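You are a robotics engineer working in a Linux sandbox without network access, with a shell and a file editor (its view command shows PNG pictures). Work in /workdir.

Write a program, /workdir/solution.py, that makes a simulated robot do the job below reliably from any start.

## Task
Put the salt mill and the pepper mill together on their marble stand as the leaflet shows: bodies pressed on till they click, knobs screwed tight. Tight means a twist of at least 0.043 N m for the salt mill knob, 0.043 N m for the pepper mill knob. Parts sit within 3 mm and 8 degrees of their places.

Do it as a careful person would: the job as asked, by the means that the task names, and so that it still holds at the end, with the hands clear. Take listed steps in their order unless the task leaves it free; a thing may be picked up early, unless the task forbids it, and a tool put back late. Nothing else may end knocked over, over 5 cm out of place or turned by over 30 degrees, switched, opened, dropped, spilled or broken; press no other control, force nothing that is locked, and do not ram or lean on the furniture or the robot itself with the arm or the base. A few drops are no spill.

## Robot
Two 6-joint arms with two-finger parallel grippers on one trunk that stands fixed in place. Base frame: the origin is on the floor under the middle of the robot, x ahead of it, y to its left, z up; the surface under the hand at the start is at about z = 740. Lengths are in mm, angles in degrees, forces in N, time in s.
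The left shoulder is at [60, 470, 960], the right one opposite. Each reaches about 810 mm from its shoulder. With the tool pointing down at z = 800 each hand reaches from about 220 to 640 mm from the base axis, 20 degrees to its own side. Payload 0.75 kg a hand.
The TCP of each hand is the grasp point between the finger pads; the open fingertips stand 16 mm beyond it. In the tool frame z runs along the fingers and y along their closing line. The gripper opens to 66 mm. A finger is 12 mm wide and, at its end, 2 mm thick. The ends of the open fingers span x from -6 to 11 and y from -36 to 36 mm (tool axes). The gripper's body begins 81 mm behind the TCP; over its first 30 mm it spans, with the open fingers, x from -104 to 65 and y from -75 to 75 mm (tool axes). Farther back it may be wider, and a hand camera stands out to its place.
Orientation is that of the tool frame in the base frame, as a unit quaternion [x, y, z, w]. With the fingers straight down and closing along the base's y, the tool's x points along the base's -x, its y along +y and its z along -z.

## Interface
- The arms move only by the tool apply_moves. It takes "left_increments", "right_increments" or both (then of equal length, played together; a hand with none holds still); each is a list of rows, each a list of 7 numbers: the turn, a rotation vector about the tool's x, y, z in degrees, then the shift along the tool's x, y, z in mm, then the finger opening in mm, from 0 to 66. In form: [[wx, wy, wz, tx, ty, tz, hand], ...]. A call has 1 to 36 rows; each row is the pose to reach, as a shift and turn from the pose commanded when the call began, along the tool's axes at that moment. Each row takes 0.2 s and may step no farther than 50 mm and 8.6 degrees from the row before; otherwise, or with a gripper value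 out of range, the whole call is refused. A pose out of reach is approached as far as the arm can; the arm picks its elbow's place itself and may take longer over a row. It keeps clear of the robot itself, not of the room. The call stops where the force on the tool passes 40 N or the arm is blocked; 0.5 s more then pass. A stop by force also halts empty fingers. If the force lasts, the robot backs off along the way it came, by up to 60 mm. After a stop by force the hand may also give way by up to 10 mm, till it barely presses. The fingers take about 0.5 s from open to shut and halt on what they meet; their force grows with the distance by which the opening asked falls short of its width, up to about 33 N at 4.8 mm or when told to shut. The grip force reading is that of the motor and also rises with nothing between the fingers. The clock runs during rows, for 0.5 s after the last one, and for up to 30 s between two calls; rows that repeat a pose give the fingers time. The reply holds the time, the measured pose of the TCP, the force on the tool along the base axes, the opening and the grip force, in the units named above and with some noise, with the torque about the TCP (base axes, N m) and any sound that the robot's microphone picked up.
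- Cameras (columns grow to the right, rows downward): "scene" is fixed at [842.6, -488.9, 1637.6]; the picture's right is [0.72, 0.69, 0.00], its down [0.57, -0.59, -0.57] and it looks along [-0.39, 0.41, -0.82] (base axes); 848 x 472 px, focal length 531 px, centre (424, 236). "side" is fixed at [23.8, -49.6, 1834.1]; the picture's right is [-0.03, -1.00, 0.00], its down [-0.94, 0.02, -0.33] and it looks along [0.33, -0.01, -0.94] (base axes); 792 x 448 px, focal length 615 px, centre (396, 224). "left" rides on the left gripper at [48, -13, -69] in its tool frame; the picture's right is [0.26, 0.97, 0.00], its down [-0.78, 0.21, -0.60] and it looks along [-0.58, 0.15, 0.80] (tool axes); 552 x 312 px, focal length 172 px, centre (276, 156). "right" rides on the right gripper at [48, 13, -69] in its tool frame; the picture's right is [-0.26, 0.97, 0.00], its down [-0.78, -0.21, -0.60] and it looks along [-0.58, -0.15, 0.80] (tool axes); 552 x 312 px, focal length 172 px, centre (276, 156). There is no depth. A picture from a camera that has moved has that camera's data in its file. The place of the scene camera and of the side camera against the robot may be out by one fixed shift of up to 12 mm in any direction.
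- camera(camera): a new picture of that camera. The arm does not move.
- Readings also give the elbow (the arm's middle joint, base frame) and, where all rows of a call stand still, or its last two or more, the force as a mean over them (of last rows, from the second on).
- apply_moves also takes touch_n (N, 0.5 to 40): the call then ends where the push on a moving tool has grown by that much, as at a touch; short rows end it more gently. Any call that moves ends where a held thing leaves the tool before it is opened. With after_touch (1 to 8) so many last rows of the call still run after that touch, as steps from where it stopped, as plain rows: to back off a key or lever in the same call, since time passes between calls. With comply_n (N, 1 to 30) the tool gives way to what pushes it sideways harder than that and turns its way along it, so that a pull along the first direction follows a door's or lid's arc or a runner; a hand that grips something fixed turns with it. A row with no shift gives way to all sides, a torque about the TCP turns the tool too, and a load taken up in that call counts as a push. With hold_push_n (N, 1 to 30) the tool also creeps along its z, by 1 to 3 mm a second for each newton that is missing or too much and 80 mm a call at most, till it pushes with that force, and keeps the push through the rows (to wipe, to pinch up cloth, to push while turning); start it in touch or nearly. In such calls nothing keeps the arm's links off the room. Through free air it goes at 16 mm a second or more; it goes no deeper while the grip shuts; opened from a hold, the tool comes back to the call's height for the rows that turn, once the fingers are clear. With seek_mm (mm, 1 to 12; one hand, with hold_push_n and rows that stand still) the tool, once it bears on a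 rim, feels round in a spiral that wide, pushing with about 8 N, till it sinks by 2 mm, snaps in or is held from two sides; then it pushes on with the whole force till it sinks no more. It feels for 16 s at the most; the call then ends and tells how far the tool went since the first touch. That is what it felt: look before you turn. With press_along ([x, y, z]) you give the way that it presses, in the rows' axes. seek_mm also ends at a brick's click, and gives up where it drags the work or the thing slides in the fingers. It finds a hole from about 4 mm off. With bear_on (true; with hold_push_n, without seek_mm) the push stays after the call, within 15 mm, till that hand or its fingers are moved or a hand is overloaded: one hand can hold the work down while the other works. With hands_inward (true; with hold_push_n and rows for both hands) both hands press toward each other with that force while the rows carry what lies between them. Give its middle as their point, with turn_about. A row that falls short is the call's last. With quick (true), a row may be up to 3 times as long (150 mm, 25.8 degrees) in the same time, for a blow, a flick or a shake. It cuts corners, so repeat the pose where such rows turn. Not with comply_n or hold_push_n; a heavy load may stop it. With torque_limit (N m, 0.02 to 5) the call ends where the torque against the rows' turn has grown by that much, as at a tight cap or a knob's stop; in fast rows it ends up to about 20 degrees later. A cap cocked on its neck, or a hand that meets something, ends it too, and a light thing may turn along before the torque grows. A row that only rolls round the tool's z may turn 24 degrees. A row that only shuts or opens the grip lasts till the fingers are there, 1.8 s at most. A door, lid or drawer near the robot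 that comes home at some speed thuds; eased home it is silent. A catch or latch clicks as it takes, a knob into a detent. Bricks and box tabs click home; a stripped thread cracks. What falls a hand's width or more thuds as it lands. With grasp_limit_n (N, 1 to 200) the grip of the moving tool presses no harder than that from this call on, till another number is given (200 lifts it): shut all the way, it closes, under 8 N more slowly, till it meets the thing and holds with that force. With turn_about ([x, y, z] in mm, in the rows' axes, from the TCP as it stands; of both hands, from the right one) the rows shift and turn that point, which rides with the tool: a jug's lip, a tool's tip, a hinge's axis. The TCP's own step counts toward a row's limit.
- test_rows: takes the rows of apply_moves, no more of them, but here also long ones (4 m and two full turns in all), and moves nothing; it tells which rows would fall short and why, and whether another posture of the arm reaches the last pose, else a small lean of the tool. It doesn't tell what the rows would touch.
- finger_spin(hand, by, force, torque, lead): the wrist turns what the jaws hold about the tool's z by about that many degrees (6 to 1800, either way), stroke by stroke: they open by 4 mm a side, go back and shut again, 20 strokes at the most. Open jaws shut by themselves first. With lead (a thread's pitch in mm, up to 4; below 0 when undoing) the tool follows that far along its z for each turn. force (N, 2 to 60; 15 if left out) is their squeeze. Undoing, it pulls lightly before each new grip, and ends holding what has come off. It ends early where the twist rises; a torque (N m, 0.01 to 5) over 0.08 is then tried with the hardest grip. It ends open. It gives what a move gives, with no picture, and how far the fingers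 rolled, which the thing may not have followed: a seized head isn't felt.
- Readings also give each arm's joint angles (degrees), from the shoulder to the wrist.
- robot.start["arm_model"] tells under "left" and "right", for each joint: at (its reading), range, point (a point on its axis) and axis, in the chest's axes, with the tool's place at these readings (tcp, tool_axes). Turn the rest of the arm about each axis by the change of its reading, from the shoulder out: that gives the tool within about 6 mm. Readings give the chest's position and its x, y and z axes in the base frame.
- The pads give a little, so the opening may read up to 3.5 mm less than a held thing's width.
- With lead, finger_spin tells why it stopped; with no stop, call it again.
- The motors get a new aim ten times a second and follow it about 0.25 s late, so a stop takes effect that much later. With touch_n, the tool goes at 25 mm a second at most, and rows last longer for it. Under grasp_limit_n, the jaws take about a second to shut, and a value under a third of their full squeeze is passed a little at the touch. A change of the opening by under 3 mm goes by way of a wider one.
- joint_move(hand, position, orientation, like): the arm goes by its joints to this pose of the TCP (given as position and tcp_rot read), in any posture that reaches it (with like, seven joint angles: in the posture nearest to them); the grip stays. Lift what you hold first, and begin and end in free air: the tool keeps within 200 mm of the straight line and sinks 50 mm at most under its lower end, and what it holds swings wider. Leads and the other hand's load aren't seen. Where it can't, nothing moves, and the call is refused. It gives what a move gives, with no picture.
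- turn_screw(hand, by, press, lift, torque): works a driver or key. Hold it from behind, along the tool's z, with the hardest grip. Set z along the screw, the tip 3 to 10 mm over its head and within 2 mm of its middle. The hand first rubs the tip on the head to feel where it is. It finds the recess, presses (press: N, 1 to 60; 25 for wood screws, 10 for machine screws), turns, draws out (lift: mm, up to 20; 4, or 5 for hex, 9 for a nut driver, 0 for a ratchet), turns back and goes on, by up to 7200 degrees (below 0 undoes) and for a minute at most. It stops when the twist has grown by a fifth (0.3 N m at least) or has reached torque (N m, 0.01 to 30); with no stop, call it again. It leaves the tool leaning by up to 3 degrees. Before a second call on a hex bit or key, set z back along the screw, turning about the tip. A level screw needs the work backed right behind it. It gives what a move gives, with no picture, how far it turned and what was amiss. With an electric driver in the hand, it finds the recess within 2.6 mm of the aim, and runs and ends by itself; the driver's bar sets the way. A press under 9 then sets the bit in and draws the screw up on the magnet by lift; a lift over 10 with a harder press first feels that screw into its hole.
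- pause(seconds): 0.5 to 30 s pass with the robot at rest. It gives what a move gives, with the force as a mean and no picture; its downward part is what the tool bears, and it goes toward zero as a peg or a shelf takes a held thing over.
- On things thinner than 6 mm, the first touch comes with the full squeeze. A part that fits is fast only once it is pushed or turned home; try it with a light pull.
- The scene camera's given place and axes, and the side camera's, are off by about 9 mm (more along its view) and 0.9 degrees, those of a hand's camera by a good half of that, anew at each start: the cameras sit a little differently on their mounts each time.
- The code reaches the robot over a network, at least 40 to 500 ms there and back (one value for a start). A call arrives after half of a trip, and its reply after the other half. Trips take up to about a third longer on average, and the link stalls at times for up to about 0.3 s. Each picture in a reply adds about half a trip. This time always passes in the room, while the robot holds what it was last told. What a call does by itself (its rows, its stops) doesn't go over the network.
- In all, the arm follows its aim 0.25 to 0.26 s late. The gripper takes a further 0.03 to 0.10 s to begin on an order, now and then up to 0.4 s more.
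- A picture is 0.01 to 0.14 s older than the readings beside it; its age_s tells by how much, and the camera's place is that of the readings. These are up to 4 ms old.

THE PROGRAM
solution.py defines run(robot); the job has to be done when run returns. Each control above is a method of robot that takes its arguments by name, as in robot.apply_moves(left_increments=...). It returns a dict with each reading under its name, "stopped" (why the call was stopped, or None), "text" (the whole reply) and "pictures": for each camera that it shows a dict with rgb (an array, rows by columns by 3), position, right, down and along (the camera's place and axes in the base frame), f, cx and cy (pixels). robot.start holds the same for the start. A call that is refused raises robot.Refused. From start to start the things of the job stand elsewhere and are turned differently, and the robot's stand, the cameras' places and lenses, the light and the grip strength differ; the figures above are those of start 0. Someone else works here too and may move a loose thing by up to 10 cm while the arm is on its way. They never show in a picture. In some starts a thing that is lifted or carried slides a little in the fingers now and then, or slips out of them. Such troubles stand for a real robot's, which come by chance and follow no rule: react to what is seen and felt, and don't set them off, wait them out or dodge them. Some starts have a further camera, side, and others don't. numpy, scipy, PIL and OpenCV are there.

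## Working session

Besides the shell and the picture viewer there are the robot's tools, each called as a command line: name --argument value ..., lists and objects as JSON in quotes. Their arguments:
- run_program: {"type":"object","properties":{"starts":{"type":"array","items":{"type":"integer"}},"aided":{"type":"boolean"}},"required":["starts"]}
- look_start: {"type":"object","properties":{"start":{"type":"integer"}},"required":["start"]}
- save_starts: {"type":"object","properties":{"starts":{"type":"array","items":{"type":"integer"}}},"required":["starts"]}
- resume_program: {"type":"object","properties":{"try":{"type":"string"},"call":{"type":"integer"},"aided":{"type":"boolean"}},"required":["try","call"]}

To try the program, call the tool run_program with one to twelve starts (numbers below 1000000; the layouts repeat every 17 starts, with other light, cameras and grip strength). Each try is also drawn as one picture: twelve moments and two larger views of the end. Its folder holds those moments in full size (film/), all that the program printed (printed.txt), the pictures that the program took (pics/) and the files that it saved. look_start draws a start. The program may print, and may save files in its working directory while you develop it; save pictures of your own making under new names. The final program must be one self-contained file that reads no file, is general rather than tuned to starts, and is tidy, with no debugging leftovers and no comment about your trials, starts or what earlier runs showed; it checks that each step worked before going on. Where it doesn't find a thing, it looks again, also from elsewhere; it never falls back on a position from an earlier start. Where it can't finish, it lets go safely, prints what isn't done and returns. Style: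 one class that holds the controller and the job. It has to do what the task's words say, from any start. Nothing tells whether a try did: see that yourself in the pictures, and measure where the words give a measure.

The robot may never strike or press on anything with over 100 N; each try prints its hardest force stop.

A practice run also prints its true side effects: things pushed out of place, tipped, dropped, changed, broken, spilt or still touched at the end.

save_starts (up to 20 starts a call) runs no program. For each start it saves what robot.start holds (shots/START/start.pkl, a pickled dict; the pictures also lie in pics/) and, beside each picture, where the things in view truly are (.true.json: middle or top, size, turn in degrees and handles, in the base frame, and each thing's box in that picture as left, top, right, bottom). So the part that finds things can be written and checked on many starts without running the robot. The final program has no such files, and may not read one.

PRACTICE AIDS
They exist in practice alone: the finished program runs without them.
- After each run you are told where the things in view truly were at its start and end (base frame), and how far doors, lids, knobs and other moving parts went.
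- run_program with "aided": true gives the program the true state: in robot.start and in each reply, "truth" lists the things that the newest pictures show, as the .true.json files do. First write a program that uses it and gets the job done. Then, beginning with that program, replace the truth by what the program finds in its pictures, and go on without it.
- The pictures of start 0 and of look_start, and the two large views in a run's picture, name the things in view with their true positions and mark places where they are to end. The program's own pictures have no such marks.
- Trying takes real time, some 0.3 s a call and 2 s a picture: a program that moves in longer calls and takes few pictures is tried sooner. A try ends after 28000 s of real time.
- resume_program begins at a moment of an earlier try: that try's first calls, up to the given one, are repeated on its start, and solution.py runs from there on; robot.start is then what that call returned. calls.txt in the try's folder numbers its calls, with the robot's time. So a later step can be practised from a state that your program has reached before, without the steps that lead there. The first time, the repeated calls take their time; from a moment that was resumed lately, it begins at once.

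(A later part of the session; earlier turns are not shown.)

```bash
cd /workdir/dev; cat src/e_see.py
```

```text
    # ------------------------------------------------------------ seeing

    def picture(self, arm):
        picture = self.robot.camera(camera=arm.side)["pictures"][arm.side]
        self.doubt(arm.tool, READING_SPREAD)
        view = new_view(picture["rgb"], float(picture["f"]), np.float32([picture["cx"], picture["cy"]]) - 0.5,
                        arm=arm, joints=arm.joints, width=arm.width)
        self.cover(view, self.arms)
        return view

    def cover(self, view, arms):
        """Notes where grippers stand in a picture, and how far off."""
        view.camera = self.frame(view.arm.camera)
        view.cover[:] = np.inf
        for arm in arms:
            own = arm is view.arm
            pieces = [finger for piece in FINGER for finger in both_fingers(piece, view.width if own else arm.width)]
            for piece in pieces + ([] if own else PALM):
                points = apply(invert(view.camera) @ self.frame(arm.tool), piece)
                if points[:, 2].min() > 5 or own:
                    hull = cv2.convexHull(np.round(project(view, points) * 4).astype(np.int32))
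                    layer = cv2.fillConvexPoly(np.zeros(view.cover.shape, np.uint8), hull, 1, shift=2)
                    layer = cv2.polylines(layer, [hull], True, 1, 4, shift=2) > 0
                    view.cover[layer] = np.minimum(view.cover[layer], 0 if own else points[:, 2].mean() - 25)

    def visible(self, view, form, local, but=None):
        """The edges of a shape that no gripper and no known thing hides."""
        edges = edges_of(view, form, local)
        depth = apply(local, form.middle)[2] if form.box is None else edges.points[:, 2]
        edges = keep(edges, in_sight(view, edges.pixels, depth) & (edges.points[:, 2] > 20))
        back, sight = invert(self.frame(view.arm.camera)), apply(local, form.middle)
        for other in self.things:
            place = back @ self.frame(other)
            if other is not but and other.kind in ("board", "stand"):
                eye, points = invert(place)[:3, 3], apply(invert(place), edges.points)
                level = points + (eye - points) * (points[:, 2:] / (points[:, 2:] - eye[2]))
                over = [(np.abs(some[:, :2]) < other.form.box[1, :2]).all(1) for some in (points, level)]
                edges = keep(edges, over[0] | ~over[1] | (points[:, 2] > 0))
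            if other is not but and other.form.solids and len(edges.own):
                middle = apply(place, other.form.middle)
                apart = np.arccos(np.clip(unit(middle) @ unit(sight), -1, 1))
                if apart < 1.3 * (other.form.size / norm(middle) + form.size / norm(sight)):
                    eye, points = invert(place)[:3, 3], apply(invert(place), edges.points)
                    hidden = [blocks(solid, eye - at, points - at) for at, solid in other.form.solids]
                    edges = keep(edges, ~np.any(hidden, 0))
        return edges

    def fit_edges(self, view, node, form, local, spread, steps):
        """Fits a shape to a picture, near a pose in the camera's axes. Gives the match and what it tells."""
        edges, depth = self.visible(view, form, local, node), apply(local, form.middle)[2]
        if len(edges.own) < 10:
            return None
        view = coil_view(view, depth) if form.coiled else view
        if steps is None:
            field, codes = view.field, doubled(edges.across)
        else:
            field = np.dstack([cv2.Sobel(steps, cv2.CV_32F, 1, 0), cv2.Sobel(steps, cv2.CV_32F, 0, 1)])
            codes = -edges.across
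        field = field * (view.cover > depth)[..., None]
        step = best_step(view, field, edges.points, codes, point_rates(edges, local), spread, self.random)
        for window in (2.5, 1.5):
            edges = self.visible(view, form, local @ twist(step), node)
            if len(edges.own) < 10:
                return None
            rates = pixel_rates(view, edges.points, point_rates(edges, local @ twist(step)))
            rates = (edges.across[..., None] * rates).sum(1)
            offsets, weights = find_edges(view, edges, window)
            offsets += rates @ step
            for width in (0.6 * window, 0.4 * window, 0.4 * window):
                trust = weights / (1 + ((offsets - rates @ step) / width) ** 2) ** 2
                information, pull = weigh_edges(rates, edges.across, offsets, trust)
                step = spread @ np.linalg.solve(np.eye(6) + information @ spread, pull)
        return Record(match=trust.mean(), information=information, pull=pull)

    def track(self, view, node, form=None, steps=None, least=0.3):
        """Fits a node's edges to a picture and, if they match, takes that in.

        With steps, an image in which the shape is brighter than its ground, the first search uses that.
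        Gives the match, from 0 to 1, or None if too little of the node is in sight.
        """
        form = form or node.form
        local, slope = self.relation(node, view.arm.camera)
        middle = apply(local, form.middle)
        if middle[2] < (105 if form.coiled else 30) or np.any(np.abs(middle[:2]) > middle[2] * view.centre / view.focal + 2 * form.size):
            return None
        fits = [self.fit_edges(view, node, variant, local, slope @ self.cov @ slope.T, steps)
                for variant in (SHAFTS if node.kind == "shaft" else [form])]
        best = max(filter(None, fits), key=lambda fit: fit.match, default=None)
        if best and best.match > least:
            self.absorb(slope, best.information, best.pull)
        return best and best.match

    # ------------------------------------------------------------ calibrating

    def new_thing(self, kind, frame, spread, mill=None):
        """Adds a thing, or puts back one that was lost, with all that stands on it."""
        thing = next((lost for lost in self.lost if (lost.kind, lost.mill) == (kind, mill)), None)
        if thing:
            self.reset(thing, None, frame, spread)
        else:
            thing = self.new_node(kind, None, frame, spread, form=SHAPES[kind], mill=mill)
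        thing.fitted = False
        self.things += [thing] + [other for other in self.lost if other.parent is thing]
        self.lost = [other for other in self.lost if other is not thing and other.parent is not thing]
        return thing

    def lose(self, thing):
        """Notes that a thing is no longer where it was."""
        self.attach(thing, None)
        self.lost += [other for other in self.things if other is thing or other.parent is thing]
        self.things = [other for other in self.things if other is not thing and other.parent is not thing]

    def all_of(self, kind):
        return [thing for thing in self.things if thing.kind == kind]

    def revisit(self, views):
        """Goes through earlier pictures, each with its arm as it was then."""
        now = [arm.joints for arm in self.arms]
        for view in views:
            self.read_joints(view.arm, view.joints)
            yield view
            view.camera = self.frame(view.arm.camera)
        for arm, joints in zip(self.arms, now):
            self.read_joints(arm, joints)

    def find_fingers(self, arm, views):
        """Places a camera on its hand by the fingers, which stay dark where the rest changes."""
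        brightest = np.sort([view.rgb for view in views], 0)[-3:].mean(0)
        view = new_view(brightest, views[0].focal, views[0].centre, arm=arm)
        view.noise = views[0].noise
        if (self.track(view, arm.tool, finger_shape(views[0].width), -view.image[..., 0], 0.5) or 0) < 0.5:
            raise RuntimeError(f"the {arm.side} camera does not show its fingers as expected")

    def on_plane(self, view, height, step):
        """Where a level grid over the work area lies in a picture, and which of its points are seen."""
        x, y = np.meshgrid(*(np.arange(low, high, step) for low, high in AREA), indexing="ij")
        points = apply(invert(view.camera), np.c_[x.ravel(), y.ravel(), np.full(x.size, height)]).reshape(*x.shape, 3)
        pixels = project(view, points)
        return pixels, in_sight(view, pixels, points[..., 2]) & (points[..., 2] > 20) & (norm(points) < 520)

    def find_boards(self, views):
        """The two boards are the large patches that are redder than the table and as bright."""
        votes, counts = 0, 0.5
        for view in views:
            pixels, seen = self.on_plane(view, BOARD_TOP, 4)
            light, red = np.moveaxis(lookup(view.image, pixels)[..., :2], -1, 0)
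            bright = seen & (light > np.percentile(light[seen], 75) - 0.45)
            view.wood = np.clip(view.image[..., 1] - np.percentile(red[bright], 15), 0.04, 0.16)
            votes, counts = votes + (bright & (lookup(view.wood, pixels) > 0.1)), counts + seen
        wood = cv2.morphologyEx((votes / counts > 0.4).astype(np.uint8), cv2.MORPH_OPEN, np.ones((7, 7)))
        for contour in cv2.findContours(wood, cv2.RETR_EXTERNAL, cv2.CHAIN_APPROX_NONE)[0]:
            corners = cv2.boxPoints(cv2.minAreaRect(contour))[:, ::-1] * 4 + AREA[:, 0]
            short, long = sorted(np.diff(corners[:3], axis=0), key=norm)
            if abs(norm(long) - 270) < 55 and abs(norm(short) - 240) < 55:
                frame = pose([*corners.mean(0), BOARD_TOP], about(2, np.arctan2(long[1], long[0]) / RAD))
                self.new_thing("board", frame, [15, 15, 0.2, 0.1, 0.1, 6])

    def calibrate(self, views):
        """Learns the arms' and cameras' errors from the fingers and the boards."""
        for arm in self.arms:
            self.find_fingers(arm, [view for view in views if view.arm is arm])
        for view in self.revisit(views):
            self.cover(view, [view.arm])
        self.find_boards(views)
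        if not self.all_of("board"):
            raise RuntimeError("the boards are not in sight")
        pairs = [(view, board) for view in views for board in self.all_of("board")]
        pairs.sort(key=lambda pair: -len(self.visible(pair[0], pair[1].form, invert(pair[0].camera) @ pair[1].local).own))
        for _ in range(2):
            for view, (_, board) in zip(self.revisit([view for view, _ in pairs]), pairs):
                self.track(view, board, steps=view.wood, least=0.35)

    # ------------------------------------------------------------ finding

    def clearance_from(self, thing, points):
        """Distance of points from a thing's box or bounding cylinder; below 0 inside it."""
        own, form = apply(invert(self.frame(thing)), points), thing.form
        if form.box is None:
            out = np.stack([norm(own[..., :2]) - np.interp(own[..., 2], *form.girth),
                            np.abs(own[..., 2] - form.height / 2) - form.height / 2], -1)
        else:
            out = np.abs(own - form.box.mean(0)) - (form.box[1] - form.box[0]) / 2
        return norm(np.maximum(out, 0)) + np.minimum(out.max(-1), 0)

    def ground(self, places):
        """Height of the surface at some places, and how far each is from a step in it."""
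        height, margin = np.full(len(places), TABLE), np.full(len(places), 99.0)
        for slab in self.all_of("board") + self.all_of("stand"):
            frame = self.frame(slab)
            out = (np.abs((places[:, :2] - frame[:2, 3]) @ frame[:2, :2]) - slab.form.box[1, :2]).max(1)
            height[out < 0], margin = frame[2, 3], np.minimum(margin, np.abs(out))
        return height, margin

    def resting(self, form, places, tilts):
        """Poses of a part with its middle over some places, tilted about level axes, on what lies there."""
        tilts = np.where(np.abs(norm(tilts)[:, None] - 90) < 30, unit(tilts) * form.lying, tilts)
        axes = turn(np.c_[tilts, np.zeros(len(tilts))])
        sine, cosine = norm(axes[:, :2, 2]), axes[:, 2, 2]
        corners = form.solids[0][1].corners
        lowest = (cosine[:, None] * corners[:, 1] - sine[:, None] * corners[:, 0]).min(1)
        origins = places - axes[:, :2, 2] * form.height / 2
        foot = origins + np.where((sine < 0.9)[:, None], unit(axes[:, :2, 2]) * form.radius * (sine > 0.1)[:, None],
                                  places - origins)
        return pose(np.c_[origins, self.ground(foot)[0] - lowest], axes)

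    def explain(self, views, things):
        """Takes known things out of the pictures, so that the search for others ignores them."""
        for view in views:
            for thing in things:
                local = invert(view.camera) @ self.frame(thing)
                for corners in thing.form.hulls:
                    points = apply(local, corners)
                    if points[:, 2].min() > 10:
                        hull = cv2.convexHull(np.round(project(view, points) * 4).astype(np.int32))
                        cv2.fillConvexPoly(view.free, hull, 0, shift=2)
                        cv2.polylines(view.free, [hull], True, 0, 3, shift=2)
            view.clues = {}

    def unexplained(self, views):
        """A 2 mm map of how far each place is from edges that run every way, as those of a part do."""
        total, count = 0, 0.5
        for view in views:
            field = view.field * view.free[..., None]
            mixed = cv2.GaussianBlur(norm(field), (0, 0), 2.5) - norm(cv2.GaussianBlur(field, (0, 0), 2.5))
            pixels, seen = self.on_plane(view, BOARD_TOP + 4, 2)
            free = lookup(view.free, pixels) * seen
            total, count = total + lookup(mixed, pixels) * free, count + free
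        return 2 * cv2.distanceTransform((total / count < 0.05).astype(np.uint8), cv2.DIST_L2, 3)

    def match(self, views, form, frames, blur):
        """How well a shape's edges show in the nearest pictures, at poses close to one another."""
        total, count = 0, 25 / (1 + blur) + np.zeros(len(frames))
        typical = frames[norm(frames[:, :3, 3] - frames[:, :3, 3].mean(0)).argmin()]
        backs = invert(np.array([view.camera for view in views]))
        middles, used = apply(backs @ typical, form.middle), 0
        limits = middles[:, 2:] * views[0].centre / views[0].focal + form.size + 20
        facing = (middles[:, 2] > 50) & (np.abs(middles[:, :2]) < limits).all(1) & (norm(middles) < 480 + form.size)
        for i in np.flatnonzero(facing)[np.argsort(norm(middles[facing]))]:
            view = views[i]
            if used > 5 and form.box is None:
                break
            if blur not in view.clues:
                clues = np.dstack([view.field * view.free[..., None], view.free, view.free]).astype(np.float32)
                view.clues[blur] = cv2.GaussianBlur(clues, (0, 0), blur) if blur else clues
            edges = edges_of(view, form, backs[i] @ typical, 2.5 + 2 * blur)
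            rows = (backs[i, :3] @ frames).astype(np.float32).reshape(-1, 4)
            points = (rows[:, :3] @ edges.own.T.astype(np.float32) + rows[:, 3:]).reshape(len(frames), 3, -1)
            values = lookup(view.clues[blur], project(view, points.swapaxes(1, 2)))
            codes = doubled(edges.across).astype(np.float32)
            total += values[..., 0] @ codes[:, 0] + values[..., 1] @ codes[:, 1]
            count += values[..., 2].sum(1)
            used += values[..., 2].mean() ** 3
        return total / count

    def polish(self, views, kind, frames_of, guess, spread, blurs):
        """Improves the numbers that give a pose by trying others around them."""
        for blur in blurs:
            tries = guess + np.r_[0 * guess[None], self.random.standard_normal((100, len(guess))) * spread]
            frames = frames_of(tries)
            match = self.match(views, SHAPES[kind], frames, blur)
            guess, spread = tries[match.argmax()], spread * 0.6
        return Record(kind=kind, frame=frames[match.argmax()], match=match.max())

    def candidates(self, views, kind, distance, tilts, rest=None):
        """The best poses of a round shape among the places that are still unexplained."""
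        def frames_of(tries):
            if rest is not None:
                return pose(np.c_[tries[:, :2], np.full(len(tries), rest)])
            return self.resting(form, tries[:, :2], tries[:, 2:])

        form = SHAPES[kind]
        step = float(np.clip(form.size / 6, 2.5, 5)) if rest is None else 3.0
        places = np.stack(grid(*(np.arange(low, high - 2, step) for low, high in AREA)), 1)
        cells = ((places - AREA[:, 0]) / 2).astype(int)
        places = places[distance[cells[:, 0], cells[:, 1]] < 0.55 * form.size]
        tiles = np.unique(places // 100, axis=0, return_inverse=True)[1].ravel()
        rows, found = [np.zeros((0, 5))], []
        for tile in np.unique(tiles):
            for tilt in tilts:
                here = places[tiles == tile]
                if 5 < norm(tilt) < 70:
                    here = here[self.ground(here)[1] < form.radius + 2]
                if len(here):
                    guesses = np.c_[here, np.tile(tilt, (len(here), 1))]
                    rows.append(np.c_[guesses, self.match(views, form, frames_of(guesses), 1 if step < 4 else 2)])
        rows = np.concatenate(rows)
        for low, high in ((0, 5), (5, 70), (70, 181)):
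            alike = rows[(norm(rows[:, 2:4]) >= low) & (norm(rows[:, 2:4]) < high)]
            for _ in range(14):
                if len(alike) and alike[:, 4].max() > 0.07:
                    guess = alike[alike[:, 4].argmax(), :4]
                    alike = alike[norm(alike[:, :2] - guess[:2]) > 0.8 * form.size]
                    spread = np.array([0.6 * step] * 2 + [8.0 * (low > 0)] * 2)
                    found.append(self.polish(views, kind, frames_of, guess, spread, (1, 1, 1, 0, 0)))
        return found

    def tone(self, views, frame, radius, height):
        """Mean brightness and colour, against the table's, on a circle round the z of a pose."""
        circle = about(2, np.arange(0, 360, 15))[:, :, 0] * radius + UP * height
        values = []
        for view in views:
            points = apply(invert(view.camera) @ frame, circle)
            pixels = project(view, points)
            seen = (lookup(view.free, pixels[None])[0] > 0) & (points[:, 2] > 50) & (norm(points) < 480)
            values += list(lookup(view.image, pixels[None])[0][seen] - view.table)
        return np.mean(values or [np.zeros(3)], 0)

    def leaflet_candidates(self, views):
        def frames_of(tries):
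            return pose(np.c_[tries[:, :2], np.full(len(tries), TABLE + 1.5)],
                        about(2, tries[:, 2]) @ about(1, LEAFLET_LEAN))

        form, found = SHAPES["leaflet"], []
        for heading in range(-12, 13, 4):
            tries = np.stack(grid(np.arange(480.0, 780, 5), np.arange(-240, 240, 6), [heading]), 1)
            guess = tries[self.match(views, form, frames_of(tries), 2).argmax()]
            found.append(self.polish(views, "leaflet", frames_of, guess, np.array([4, 4, 2.0]), (2, 1, 1, 0)))
        return found

    def stand_candidates(self, views, distance):
        """Poses of the stand from pairs of seats, of which that of the salt mill is the brighter."""
        def frames_of(tries):
            return pose(np.c_[tries[:, :2], np.full(len(tries), STAND_TOP)], about(2, tries[:, 2]))

        seat, found = SHAPES["seat"], []
        seats = self.candidates(views, "seat", distance, STANDING[:1], STAND_TOP)
        for first in sorted(seats, key=lambda fit: -fit.match)[:5]:
            others = first.frame @ pose(about(2, np.arange(0, 360, 0.5)) @ (SEATS["pepper"] - SEATS["salt"]))
            pair = [first.frame, others[self.match(views, seat, others, 1).argmax()]]
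            pepper, salt = (frame[:3, 3] for frame in sorted(pair, key=lambda at: self.tone(views, at, 29.4, 5)[0]))
            heading = np.arctan2(*(pepper - salt)[1::-1]) / RAD
            guess = np.r_[(salt - about(2, heading) @ SEATS["salt"])[:2], heading]
            found.append(self.polish(views, "stand", frames_of, guess, np.ones(3), (1, 0, 0)))
        return found

    def thing(self, kind, mill=None):
        return next((thing for thing in self.things if (thing.kind, thing.mill) == (kind, mill)), None)

    def missing(self):
        """Kind and mill of each thing whose place is not known."""
        wanted = [("leaflet", None), ("stand", None)] + [(kind, mill) for kind in TONES for mill in SEATS]
        riding = [(thing.kind, thing.mill) for thing in self.lost if thing.parent]
        return [name for name in wanted if not self.thing(*name) and name not in riding]

    def merit(self, views, fit, mill):
        """How likely a fit is to be that mill's part, by its edges, its colour and how it lies."""
        if mill is None:
            return fit.match - 0.35
        circle, *tones = TONES[fit.kind]
        light, yellow = self.tone(views, fit.frame, *circle)[[0, 2]] - tones[list(SEATS).index(mill)]
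        own_side = 1e-5 * fit.frame[1, 3] * (1 if mill == "salt" else -1)
        return (fit.match - (0.17 if fit.kind == "spring" else 0.25) - 0.04 * (lean(fit.frame) > 1) + own_side
                - max(abs(light) - 0.27, 0) - 2 * max(abs(yellow) - 0.11, 0))

    def choose(self, views, fits):
        """Adds, for the missing things, the fits that are best together and do not overlap."""
        options = [(self.merit(views, fit, mill), fit, mill) for fit in fits
                   for kind, mill in self.missing() if kind == fit.kind]
        options = [option for option in options if option[0] > 0]
        if not options:
            return []
        merits, fits, mills = zip(*options)
        axes = np.array([apply(fit.frame, np.outer([0.4, 1, 1.6], SHAPES[fit.kind].middle)) for fit in fits])
        radii = np.array([getattr(SHAPES[fit.kind], "radius", 0) for fit in fits])
        gaps = norm(axes[:, None, :, None] - axes[None, :, None]).min((2, 3))
        rivals = np.eye(len(fits))[np.argwhere(np.triu(gaps < 0.8 * (radii[:, None] + radii), 1))].sum(1)
        namesakes = [[(fit.kind, mill) == name for fit, mill in zip(fits, mills)] for name in self.missing()]
        chosen = milp(-np.array(merits), integrality=1, constraints=LinearConstraint(np.r_[rivals, namesakes], ub=1)).x
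        added, known = [], len(self.things)
        for i in np.flatnonzero(chosen > 0.5):
            loose = lean(fits[i].frame) > 1 or fits[i].kind == "shaft"
            spread = [2, 2, 0.3 + loose, 0.2 + 3 * loose, 0.2 + 3 * loose, 1]
            added.append(self.new_thing(fits[i].kind, fits[i].frame, spread, mills[i]))
            added[-1].merit = merits[i]
        self.explain(views, self.things[known:])
        return added

    def find_things(self, views):
        """Searches the pictures for all that is missing, then fits the new things to them."""
        for view in views:
            view.free = cv2.erode(np.isinf(view.cover).astype(np.uint8), np.ones((3, 3)), borderValue=0)
            pixels, seen = self.on_plane(view, TABLE, 10)
            bare = lookup(view.image, pixels)[seen]
            bare = bare[bare[:, 0] > np.percentile(bare[:, 0], 75) - 0.45]
            view.table = np.median(bare[bare[:, 1] < np.percentile(bare[:, 1], 10) + 0.06], 0)
        self.explain(views, [thing for thing in self.things if thing.kind != "board"])
        known, kinds = len(self.things), {kind for kind, _ in self.missing()}
        if "leaflet" in kinds:
            self.choose(views, self.leaflet_candidates(views))
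        if "stand" in kinds:
            self.choose(views, self.stand_candidates(views, self.unexplained(views)))
        if "shaft" in kinds:
            fits = self.candidates(views, "shaft", self.unexplained(views), STANDING[:1], BOARD_TOP + 2)
            for shaft in self.choose(views, [fit for fit in fits if fit.match > 0.33]):
                if not self.thing("socket", shaft.mill):
                    socket = self.new_thing("socket", shifted(shaft.local, -2 * UP), [1, 1, 0.3, 0, 0, 0], shaft.mill)
                    self.explain(views, [socket])
        distance, fits = self.unexplained(views), []
        for kind, tilts in REST_TILTS.items():
            if kind in dict(self.missing()):
                shown = [coil_view(view, 250) for view in views] if SHAPES[kind].coiled else views
                fits += self.candidates(shown, kind, distance, tilts)
        self.choose(views, fits)
        for view in self.revisit(views):
            for thing in self.things[known:]:
                if thing.kind != "socket" and not thing.parent:
                    self.track(view, thing)
        return [thing for thing in self.things[known:] if thing.kind in PARTS and not thing.parent]
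```

```bash
cd /workdir/dev; cat src/f_plan.py
```

```text
    # ------------------------------------------------------------ planning

    def other(self, arm):
        return self.arms[arm is self.arms[0]]

    def skin(self, arm, joints, opening, load=None):
        """Points on the hand and its load, then along the forearm, and the room that each needs."""
        points, room = hand_skin(2 * round(opening / 2))
        if load:
            points = np.r_[points, apply(load.local, load.form.skin)]
            room = np.r_[room, np.zeros(len(load.form.skin))]
        links = chain(arm.side, joints + arm.offsets)
        shares = np.linspace(0, 1, 11)[:, None]
        forearm = links.wrist[:, None] + shares * (links.elbow - links.wrist)[:, None]
        points = np.concatenate([apply(links.tool @ arm.tool.local, points), forearm], 1)
        return points, np.r_[room, np.full(len(shares), LINK_RADIUS)]

    def gap_to_arm(self, points, room, arm, postures, opening=None):
        """How near some sets of points come to an arm in any of some postures."""
        theirs, needed = self.skin(arm, np.array(postures), opening or arm.width, arm.held)
        gaps = np.full(points.shape[:2], 99.0)
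        for part, radius in ((needed < LINK_RADIUS, 5), (needed == LINK_RADIUS, LINK_RADIUS)):
            cloud = theirs[:, part].reshape(-1, 3)
            near = ((points > cloud.min(0) - 130) & (points < cloud.max(0) + 130)).all(2)
            distance = cKDTree(cloud).query(points[near], distance_upper_bound=radius + 80)[0]
            gaps[near] = np.minimum(gaps[near], distance - radius)
        return (gaps - room).min(1)

    def gaps(self, arm, joints, opening, load=None, ignore=(), others=None):
        """How near the arm comes, in each posture, to the table, the robot and each thing."""
        points, room = self.skin(arm, joints, opening, load)
        other = self.other(arm)
        trunk = np.maximum(points[..., 0] - 180, points[..., 2] - 845)
        pedestal = np.maximum(norm(points[..., :2] - SHOULDERS[arm.side][:2]) - 100, points[..., 2] - 1010)
        gaps = [(points[..., 2] - self.floor - room).min(1),
                (np.minimum(trunk, pedestal) - room)[:, room < LINK_RADIUS].min(1),
                self.gap_to_arm(points, room, other, [other.joints] if others is None else others)]
        low = points[..., 2] - room < ABOVE_ALL + 110
        index, near, needed = np.nonzero(low)[0], points[low], np.broadcast_to(room, low.shape)[low]
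        for thing in self.things:
            if not any(thing is skipped for skipped in (arm.held, *ignore)):
                corners = apply(self.frame(thing), thing.form.bounds)
                close = np.ones(len(near), bool)
                for axis in range(3):
                    close &= np.abs(near[:, axis] - corners[:, axis].mean()) < np.ptp(corners[:, axis]) / 2 + 30 + needed
                gaps.append(np.full(len(joints), 99.0))
                np.minimum.at(gaps[-1], index[close], self.clearance_from(thing, near[close]) - needed[close])
        return np.minimum(np.stack(gaps, 1), 30)

    def rate(self, arm, paths, bends, opening, wanted=8.0, **options):
        """The joints along each of some paths of the tool, and what each path costs in strain and risk."""
        joints, strains = self.joints_for(arm, paths, bends[:, None])
        cost = strains.max(1)
        cost[np.abs(np.diff(joints, axis=1)).max((1, 2), initial=0) > 50] = np.inf
        for step in range(paths.shape[1]):
            able = np.flatnonzero(np.isfinite(cost))
            if len(able):
                gaps = self.gaps(arm, joints[able, step], opening, **options)
                risk = (np.maximum(1 - gaps / wanted, 0) ** 2).sum(1)
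                cost[able] += np.where(gaps.min(1) > wanted / 2 - 4.5, 4 * risk / paths.shape[1] ** 0.5, np.inf)
        return joints, cost

    def routes(self, arm, goal):
        """Ways to a posture, as lists of postures: the direct one, raised ones, and then random ones."""
        start, lift = arm.joints, np.array([0, -1, 0, 0, 0, 0])
        yield [goal]
        for height in (6, 12, 20, 30):
            yield [(start + goal) / 2 + 1.5 * height * lift, goal]
            yield [start + height * lift, goal]
            yield [goal + height * lift, goal]
            yield [start + height * lift, goal + height * lift, goal]
        for _ in range(40):
            ends = np.array([start, goal]) + self.random.uniform(5, 50, (2, 1)) * [0, -1, 0.6, 0, 0, 0]
            yield [*(ends + self.random.normal(0, [10, 0, 12, 10, 12, 10], (2, 6))), goal]

    def travel(self, arm, goal):
        """Goes to a posture by a way that keeps clear of everything."""
        best = (-np.inf, None)
        ends = self.gaps(arm, np.array([arm.joints, goal]), arm.opening, arm.held).min(1)
        for stops in self.routes(arm, goal):
            stops = np.clip(stops, JOINT_LOW + 3, JOINT_HIGH - 3)
            stops[:-1, 4] = np.copysign(np.maximum(np.abs(stops[:-1, 4]), 15), stops[:-1, 4])
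            corners = np.r_[[arm.joints], stops]
            path = np.concatenate([np.linspace(a, b, int(norm((b - a) / [1.5, 1.5, 2, 5, 5, 8])) + 2)
                                   for a, b in zip(corners, corners[1:])])
            places = chain(arm.side, path).tool[:, :3, 3]
            needed = (ends[:, None] + 0.3 * norm(places - places[[0, -1], None])).min(0).clip(max=28)
            spare = (self.gaps(arm, path, arm.opening, arm.held).min(1) - needed).min()
            if spare > best[0]:
                best = (spare, stops)
            if spare > -3:
                break
        if best[0] < -18:
            raise RuntimeError(f"the {arm.side} arm has no free way")
        for joints in best[1]:
            self.swing(arm, joints)
        self.call(arm, "pause", seconds=0.6)

    def lift_for(self, frame):
        """How far to raise a part that lies at a pose, so that it comes free."""
        on_mill = any(shaft.fitted and norm((self.frame(shaft) - frame)[:2, 3]) < 12 for shaft in self.all_of("shaft"))
        return max(60, (STAND_TOP + ROD_TIP + HOVER - frame[2, 3]) * on_mill)

    def rate_picks(self, arm, tools, bends, opening, lift, ignore=()):
        """Rates tool poses for taking a part; the first posture of each is at the standoff."""
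        paths = [backed(tools, way) for way in (STANDOFF, STANDOFF / 2, 15, 0)] + [shifted(tools, UP * lift)]
        joints, cost = self.rate(arm, np.stack(paths, 1), bends, opening, ignore=ignore)
        return joints, cost + 8 * tools[:, 2, 1] ** 2

    def pick_cost(self, part, frame):
        """The cost of the easiest way to take up a part."""
        heading, tilt, bend = grid(np.arange(0, 360, 15), np.r_[GRASP_TILTS, ALL_TILTS], (1, -1))
        tools = backed(squared(frame) @ grasps(PARTS[part.kind].hold, heading, tilt), 4 * (lean(frame) > 45))
        return min(self.rate_picks(arm, tools, bend, min(PARTS[part.kind].width + 9, 66), self.lift_for(frame))[1].min()
                   for arm in self.arms)

    def plan_puts(self, arm, part, holds, goal, rise):
        """Rates the ways to lower a part, held in some ways, from a height onto a goal."""
        spin, which, bend = grid(np.arange(0, 360, 10), np.arange(len(holds)), (1, -1))
        tools = squared(goal) @ pose(axes=about(2, spin)) @ holds[which]
        paths = [shifted(tools, UP * height) for height in np.linspace(rise, 0, int(rise / 40) + 2)]
        joints, cost = self.rate(arm, np.stack(paths + retreat_from(tools), 1), bend, opening_for(part.kind),
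                                 ignore=[part])
        return Record(which=which, joints=joints, cost=cost + 8 * tools[:, 2, 1] ** 2)

    def plan_transfer(self, part, frame, goal, rise, tilts=GRASP_TILTS):
        """The best grasp with which one arm can take a part from a pose to a goal, and its cost."""
        best, height = Record(cost=np.inf), PARTS[part.kind].hold
        pinches = np.array([apply(end, UP * height) for end in (frame, goal)])
        shallow = np.clip(10.5 - pinches[:, 2] + self.ground(pinches)[0], 0, 5).max()
        heading, tilt, bend = grid(np.arange(0, 360, 15), tilts, (1, -1))
        tools = backed(squared(frame) @ grasps(height, heading, tilt), shallow)
        ignore = [] if np.allclose(frame, self.frame(part)) else [part]
        narrow = min(PARTS[part.kind].width + 7, 66)
        for opening, arm in itertools.product((opening_for(part.kind), narrow), self.arms):
            if opening == narrow and best.cost < 9:
                break
            joints, cost = self.rate_picks(arm, tools, bend, opening, self.lift_for(frame), ignore)
            total = cost + (np.minimum(np.abs(tilt - 25), np.abs(tilt + 25) + 15) / 30) ** 2
            able = np.unique(tilt[total < min(total.min() + 12, best.cost)])
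            if len(able):
                puts = self.plan_puts(arm, part, backed(grasps(height, 0, able), shallow), goal, rise)
                onward = dict(zip(able, (puts.cost[puts.which == which].min() for which in range(len(able)))))
                total += [1.5 * onward.get(angle, np.inf) for angle in tilt]
                i = total.argmin()
                if total[i] < best.cost:
                    best = Record(arm=arm, hold=invert(frame) @ tools[i], joints=joints[i, 0], opening=opening,
                                  cost=total[i], pick_cost=cost[i])
        return best

    def free_spots(self, part):
        """Places where a part can be set down, the handiest first."""
        spots = np.stack(grid(np.arange(300.0, 520, 20), np.arange(-400, 401, 20)), 1)
        height, margin = self.ground(spots)
        spots = np.c_[spots, height]
        room = np.min([self.clearance_from(thing, spots + 10 * UP) - 30 * (thing.kind == "stand")
                       for thing in self.things if thing is not part and thing.kind != "board"], 0)
        merit = np.minimum(room, 90) - 0.1 * np.abs(spots[:, 1]) - 0.1 * np.abs(spots[:, 0] - 380)
        size = part.form.size if part.kind == "shaft" else part.form.radius
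        merit[(room < size + 15) | (margin < size + 4)] = -np.inf
        while np.isfinite(merit.max()):
            spot = spots[merit.argmax()]
            merit[norm(spots - spot) < 70] = -np.inf
            yield spot

    def resting_places(self, part):
        """Poses in which a part can be set down: standing, if it can stand, and then lying."""
        for tilts in (STANDING[:1], headings_at(90, 4))[part.kind == "shaft":]:
            for spot in itertools.islice(self.free_spots(part), 8):
                yield from self.resting(part.form, np.tile(spot[:2], (len(tilts), 1)), tilts)

    def plan_relay(self, part, goal, rise):
        """A pose on a free spot from which a part can go on to a goal, and the grasp that gets it there.

        The part is stood up if that can be done; else it is laid down so that its top is easier to get at.
        """
        frame, best = self.frame(part), Record(cost=np.inf)
        for stop in self.resting_places(part) if np.isfinite(self.pick_cost(part, frame)) else ():
            if best.cost < 20 or np.isfinite(best.cost) and lean(stop) > lean(best.stop) + 45:
                break
            onward = self.plan_transfer(part, stop, goal, rise).cost
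            if onward < best.cost:
                plan = self.plan_transfer(part, frame, stop, HOVER, ALL_TILTS if lean(stop) > 45 else GRASP_TILTS)
                if plan.cost + onward < best.cost:
                    best = Record(cost=plan.cost + onward, plan=plan, stop=stop)
        if not np.isfinite(best.cost):
            raise RuntimeError(f"there is no way to bring the {part.kind} to its place")
        return best.plan, best.stop

    def plan_view(self, arm, point, distance, slant, apart_from=None, others=None):
        """A posture in which an arm's camera has a clear sight of a point, at about a slant from the vertical."""
        heading, tilt, bend = grid(np.arange(0, 360, 15), np.arange(-75, 76, 15), (1, -1))
        tools = backed(pose(point, pointing(heading, tilt)), distance)
        joints, cost = self.rate(arm, tools[:, None], bend, 66, 25.0, others=others)
        eyes = apply(tools, arm.camera.local[:3, 3])
        sights = unit(eyes - point)
        rays = point + sights[:, None] * np.arange(36, distance + 50, 8)[:, None]
        other = self.other(arm)
        hidden = [self.gap_to_arm(rays, 0, other, [other.joints] if others is None else others)]
        hidden += [self.clearance_from(thing, rays).min(1) for thing in self.things
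                   if thing.form.box is None and thing.kind != "shaft" and norm((self.frame(thing)[:3, 3] - point)[:2]) > 30]
        cost += np.clip(12 - np.min(hidden, 0), 0, 15) / 3 + ((np.arccos(sights[:, 2]) / RAD - slant) / 22) ** 2
        if apart_from is not None:
            cost += 3 * (unit(sights[:, :2]) @ unit((apart_from - point)[:2])) ** 2
        return joints[cost.argmin(), 0] if np.isfinite(cost.min()) else None

    def rate_holds(self, arm, top, kind):
        """Rates grasps all round a mill's top or knob, given in the top's axes, in the order that tightens."""
        spec = SCREWING[kind]
        tilt, bend, heading = grid(spec.tilts, (1, -1), spec.sense * STROKE_STEP * np.arange(360 / STROKE_STEP))
        holds = grasps(spec.height, heading, tilt)
        paths = np.stack([backed(self.frame(top) @ holds, way) for way in (70, 35, 0)], 1)
        joints, cost = self.rate(arm, paths, bend, spec.opening, others=[self.parked(self.other(arm))])
        return Record(arm=arm, kind=kind, holds=holds, joints=joints, cost=cost + spec.flat * (90 - np.abs(tilt)))

    def plan_screwing(self, top):
        """How one hand holds a mill's top or knob still, and through which grasps the other turns the other part."""
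        best, ring = Record(cost=np.inf), round(360 / STROKE_STEP)
        for arm in self.arms:
            hands = [self.rate_holds(arm, top, "top"), self.rate_holds(self.other(arm), top, "knob")]
            for still, moving in (hands, hands[::-1]):
                able, first = np.flatnonzero(np.isfinite(moving.cost)), np.arange(len(moving.cost))[:, None]
                points, room = self.skin(moving.arm, moving.joints[able, -1], SCREWING[moving.kind].opening)
                choice = still.cost + 6 * (still.kind == "knob")
                for _ in range(10):
                    i, cost = choice.argmin(), moving.cost.copy()
                    if choice[i] >= best.cost or not len(able):
                        break
                    gaps = self.gap_to_arm(points, room, still.arm, [still.joints[i, -1]], PARTS[still.kind].width)
                    cost[able] += np.where(gaps > 3, np.maximum(1 - gaps / 15, 0) ** 2, np.inf)
                    for steps in range(2, 17):
                        runs = first - first % ring + (first + np.arange(steps + 1)) % ring
                        total = choice[i] + cost[runs].max(1) + 50 / steps
                        total[np.abs(np.diff(moving.joints[runs, -1], axis=1)).max((1, 2)) > 25] = np.inf
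                        if total.min() < best.cost:
                            run = runs[total.argmin()]
                            best = Record(cost=total.min(), stroke=moving.holds[run], hands=[
                                Record(arm=hand.arm, kind=hand.kind, hold=hand.holds[k], joints=hand.joints[k, 0])
                                for hand, k in ((still, i), (moving, run[0]))])
                    choice[norm(turn_of(still.holds[:, :3, :3] @ still.holds[i, :3, :3].T)) < 19] = np.inf
        if not np.isfinite(best.cost):
            raise RuntimeError("the hands cannot reach top and knob together")
        return best

    def parked(self, arm):
        """The posture in which an arm is out of the way."""
        return self.joints_for(arm, pose(SHOULDERS[arm.side] + [210, 0, 80], pointing(0, 0)), 1)[0]
```

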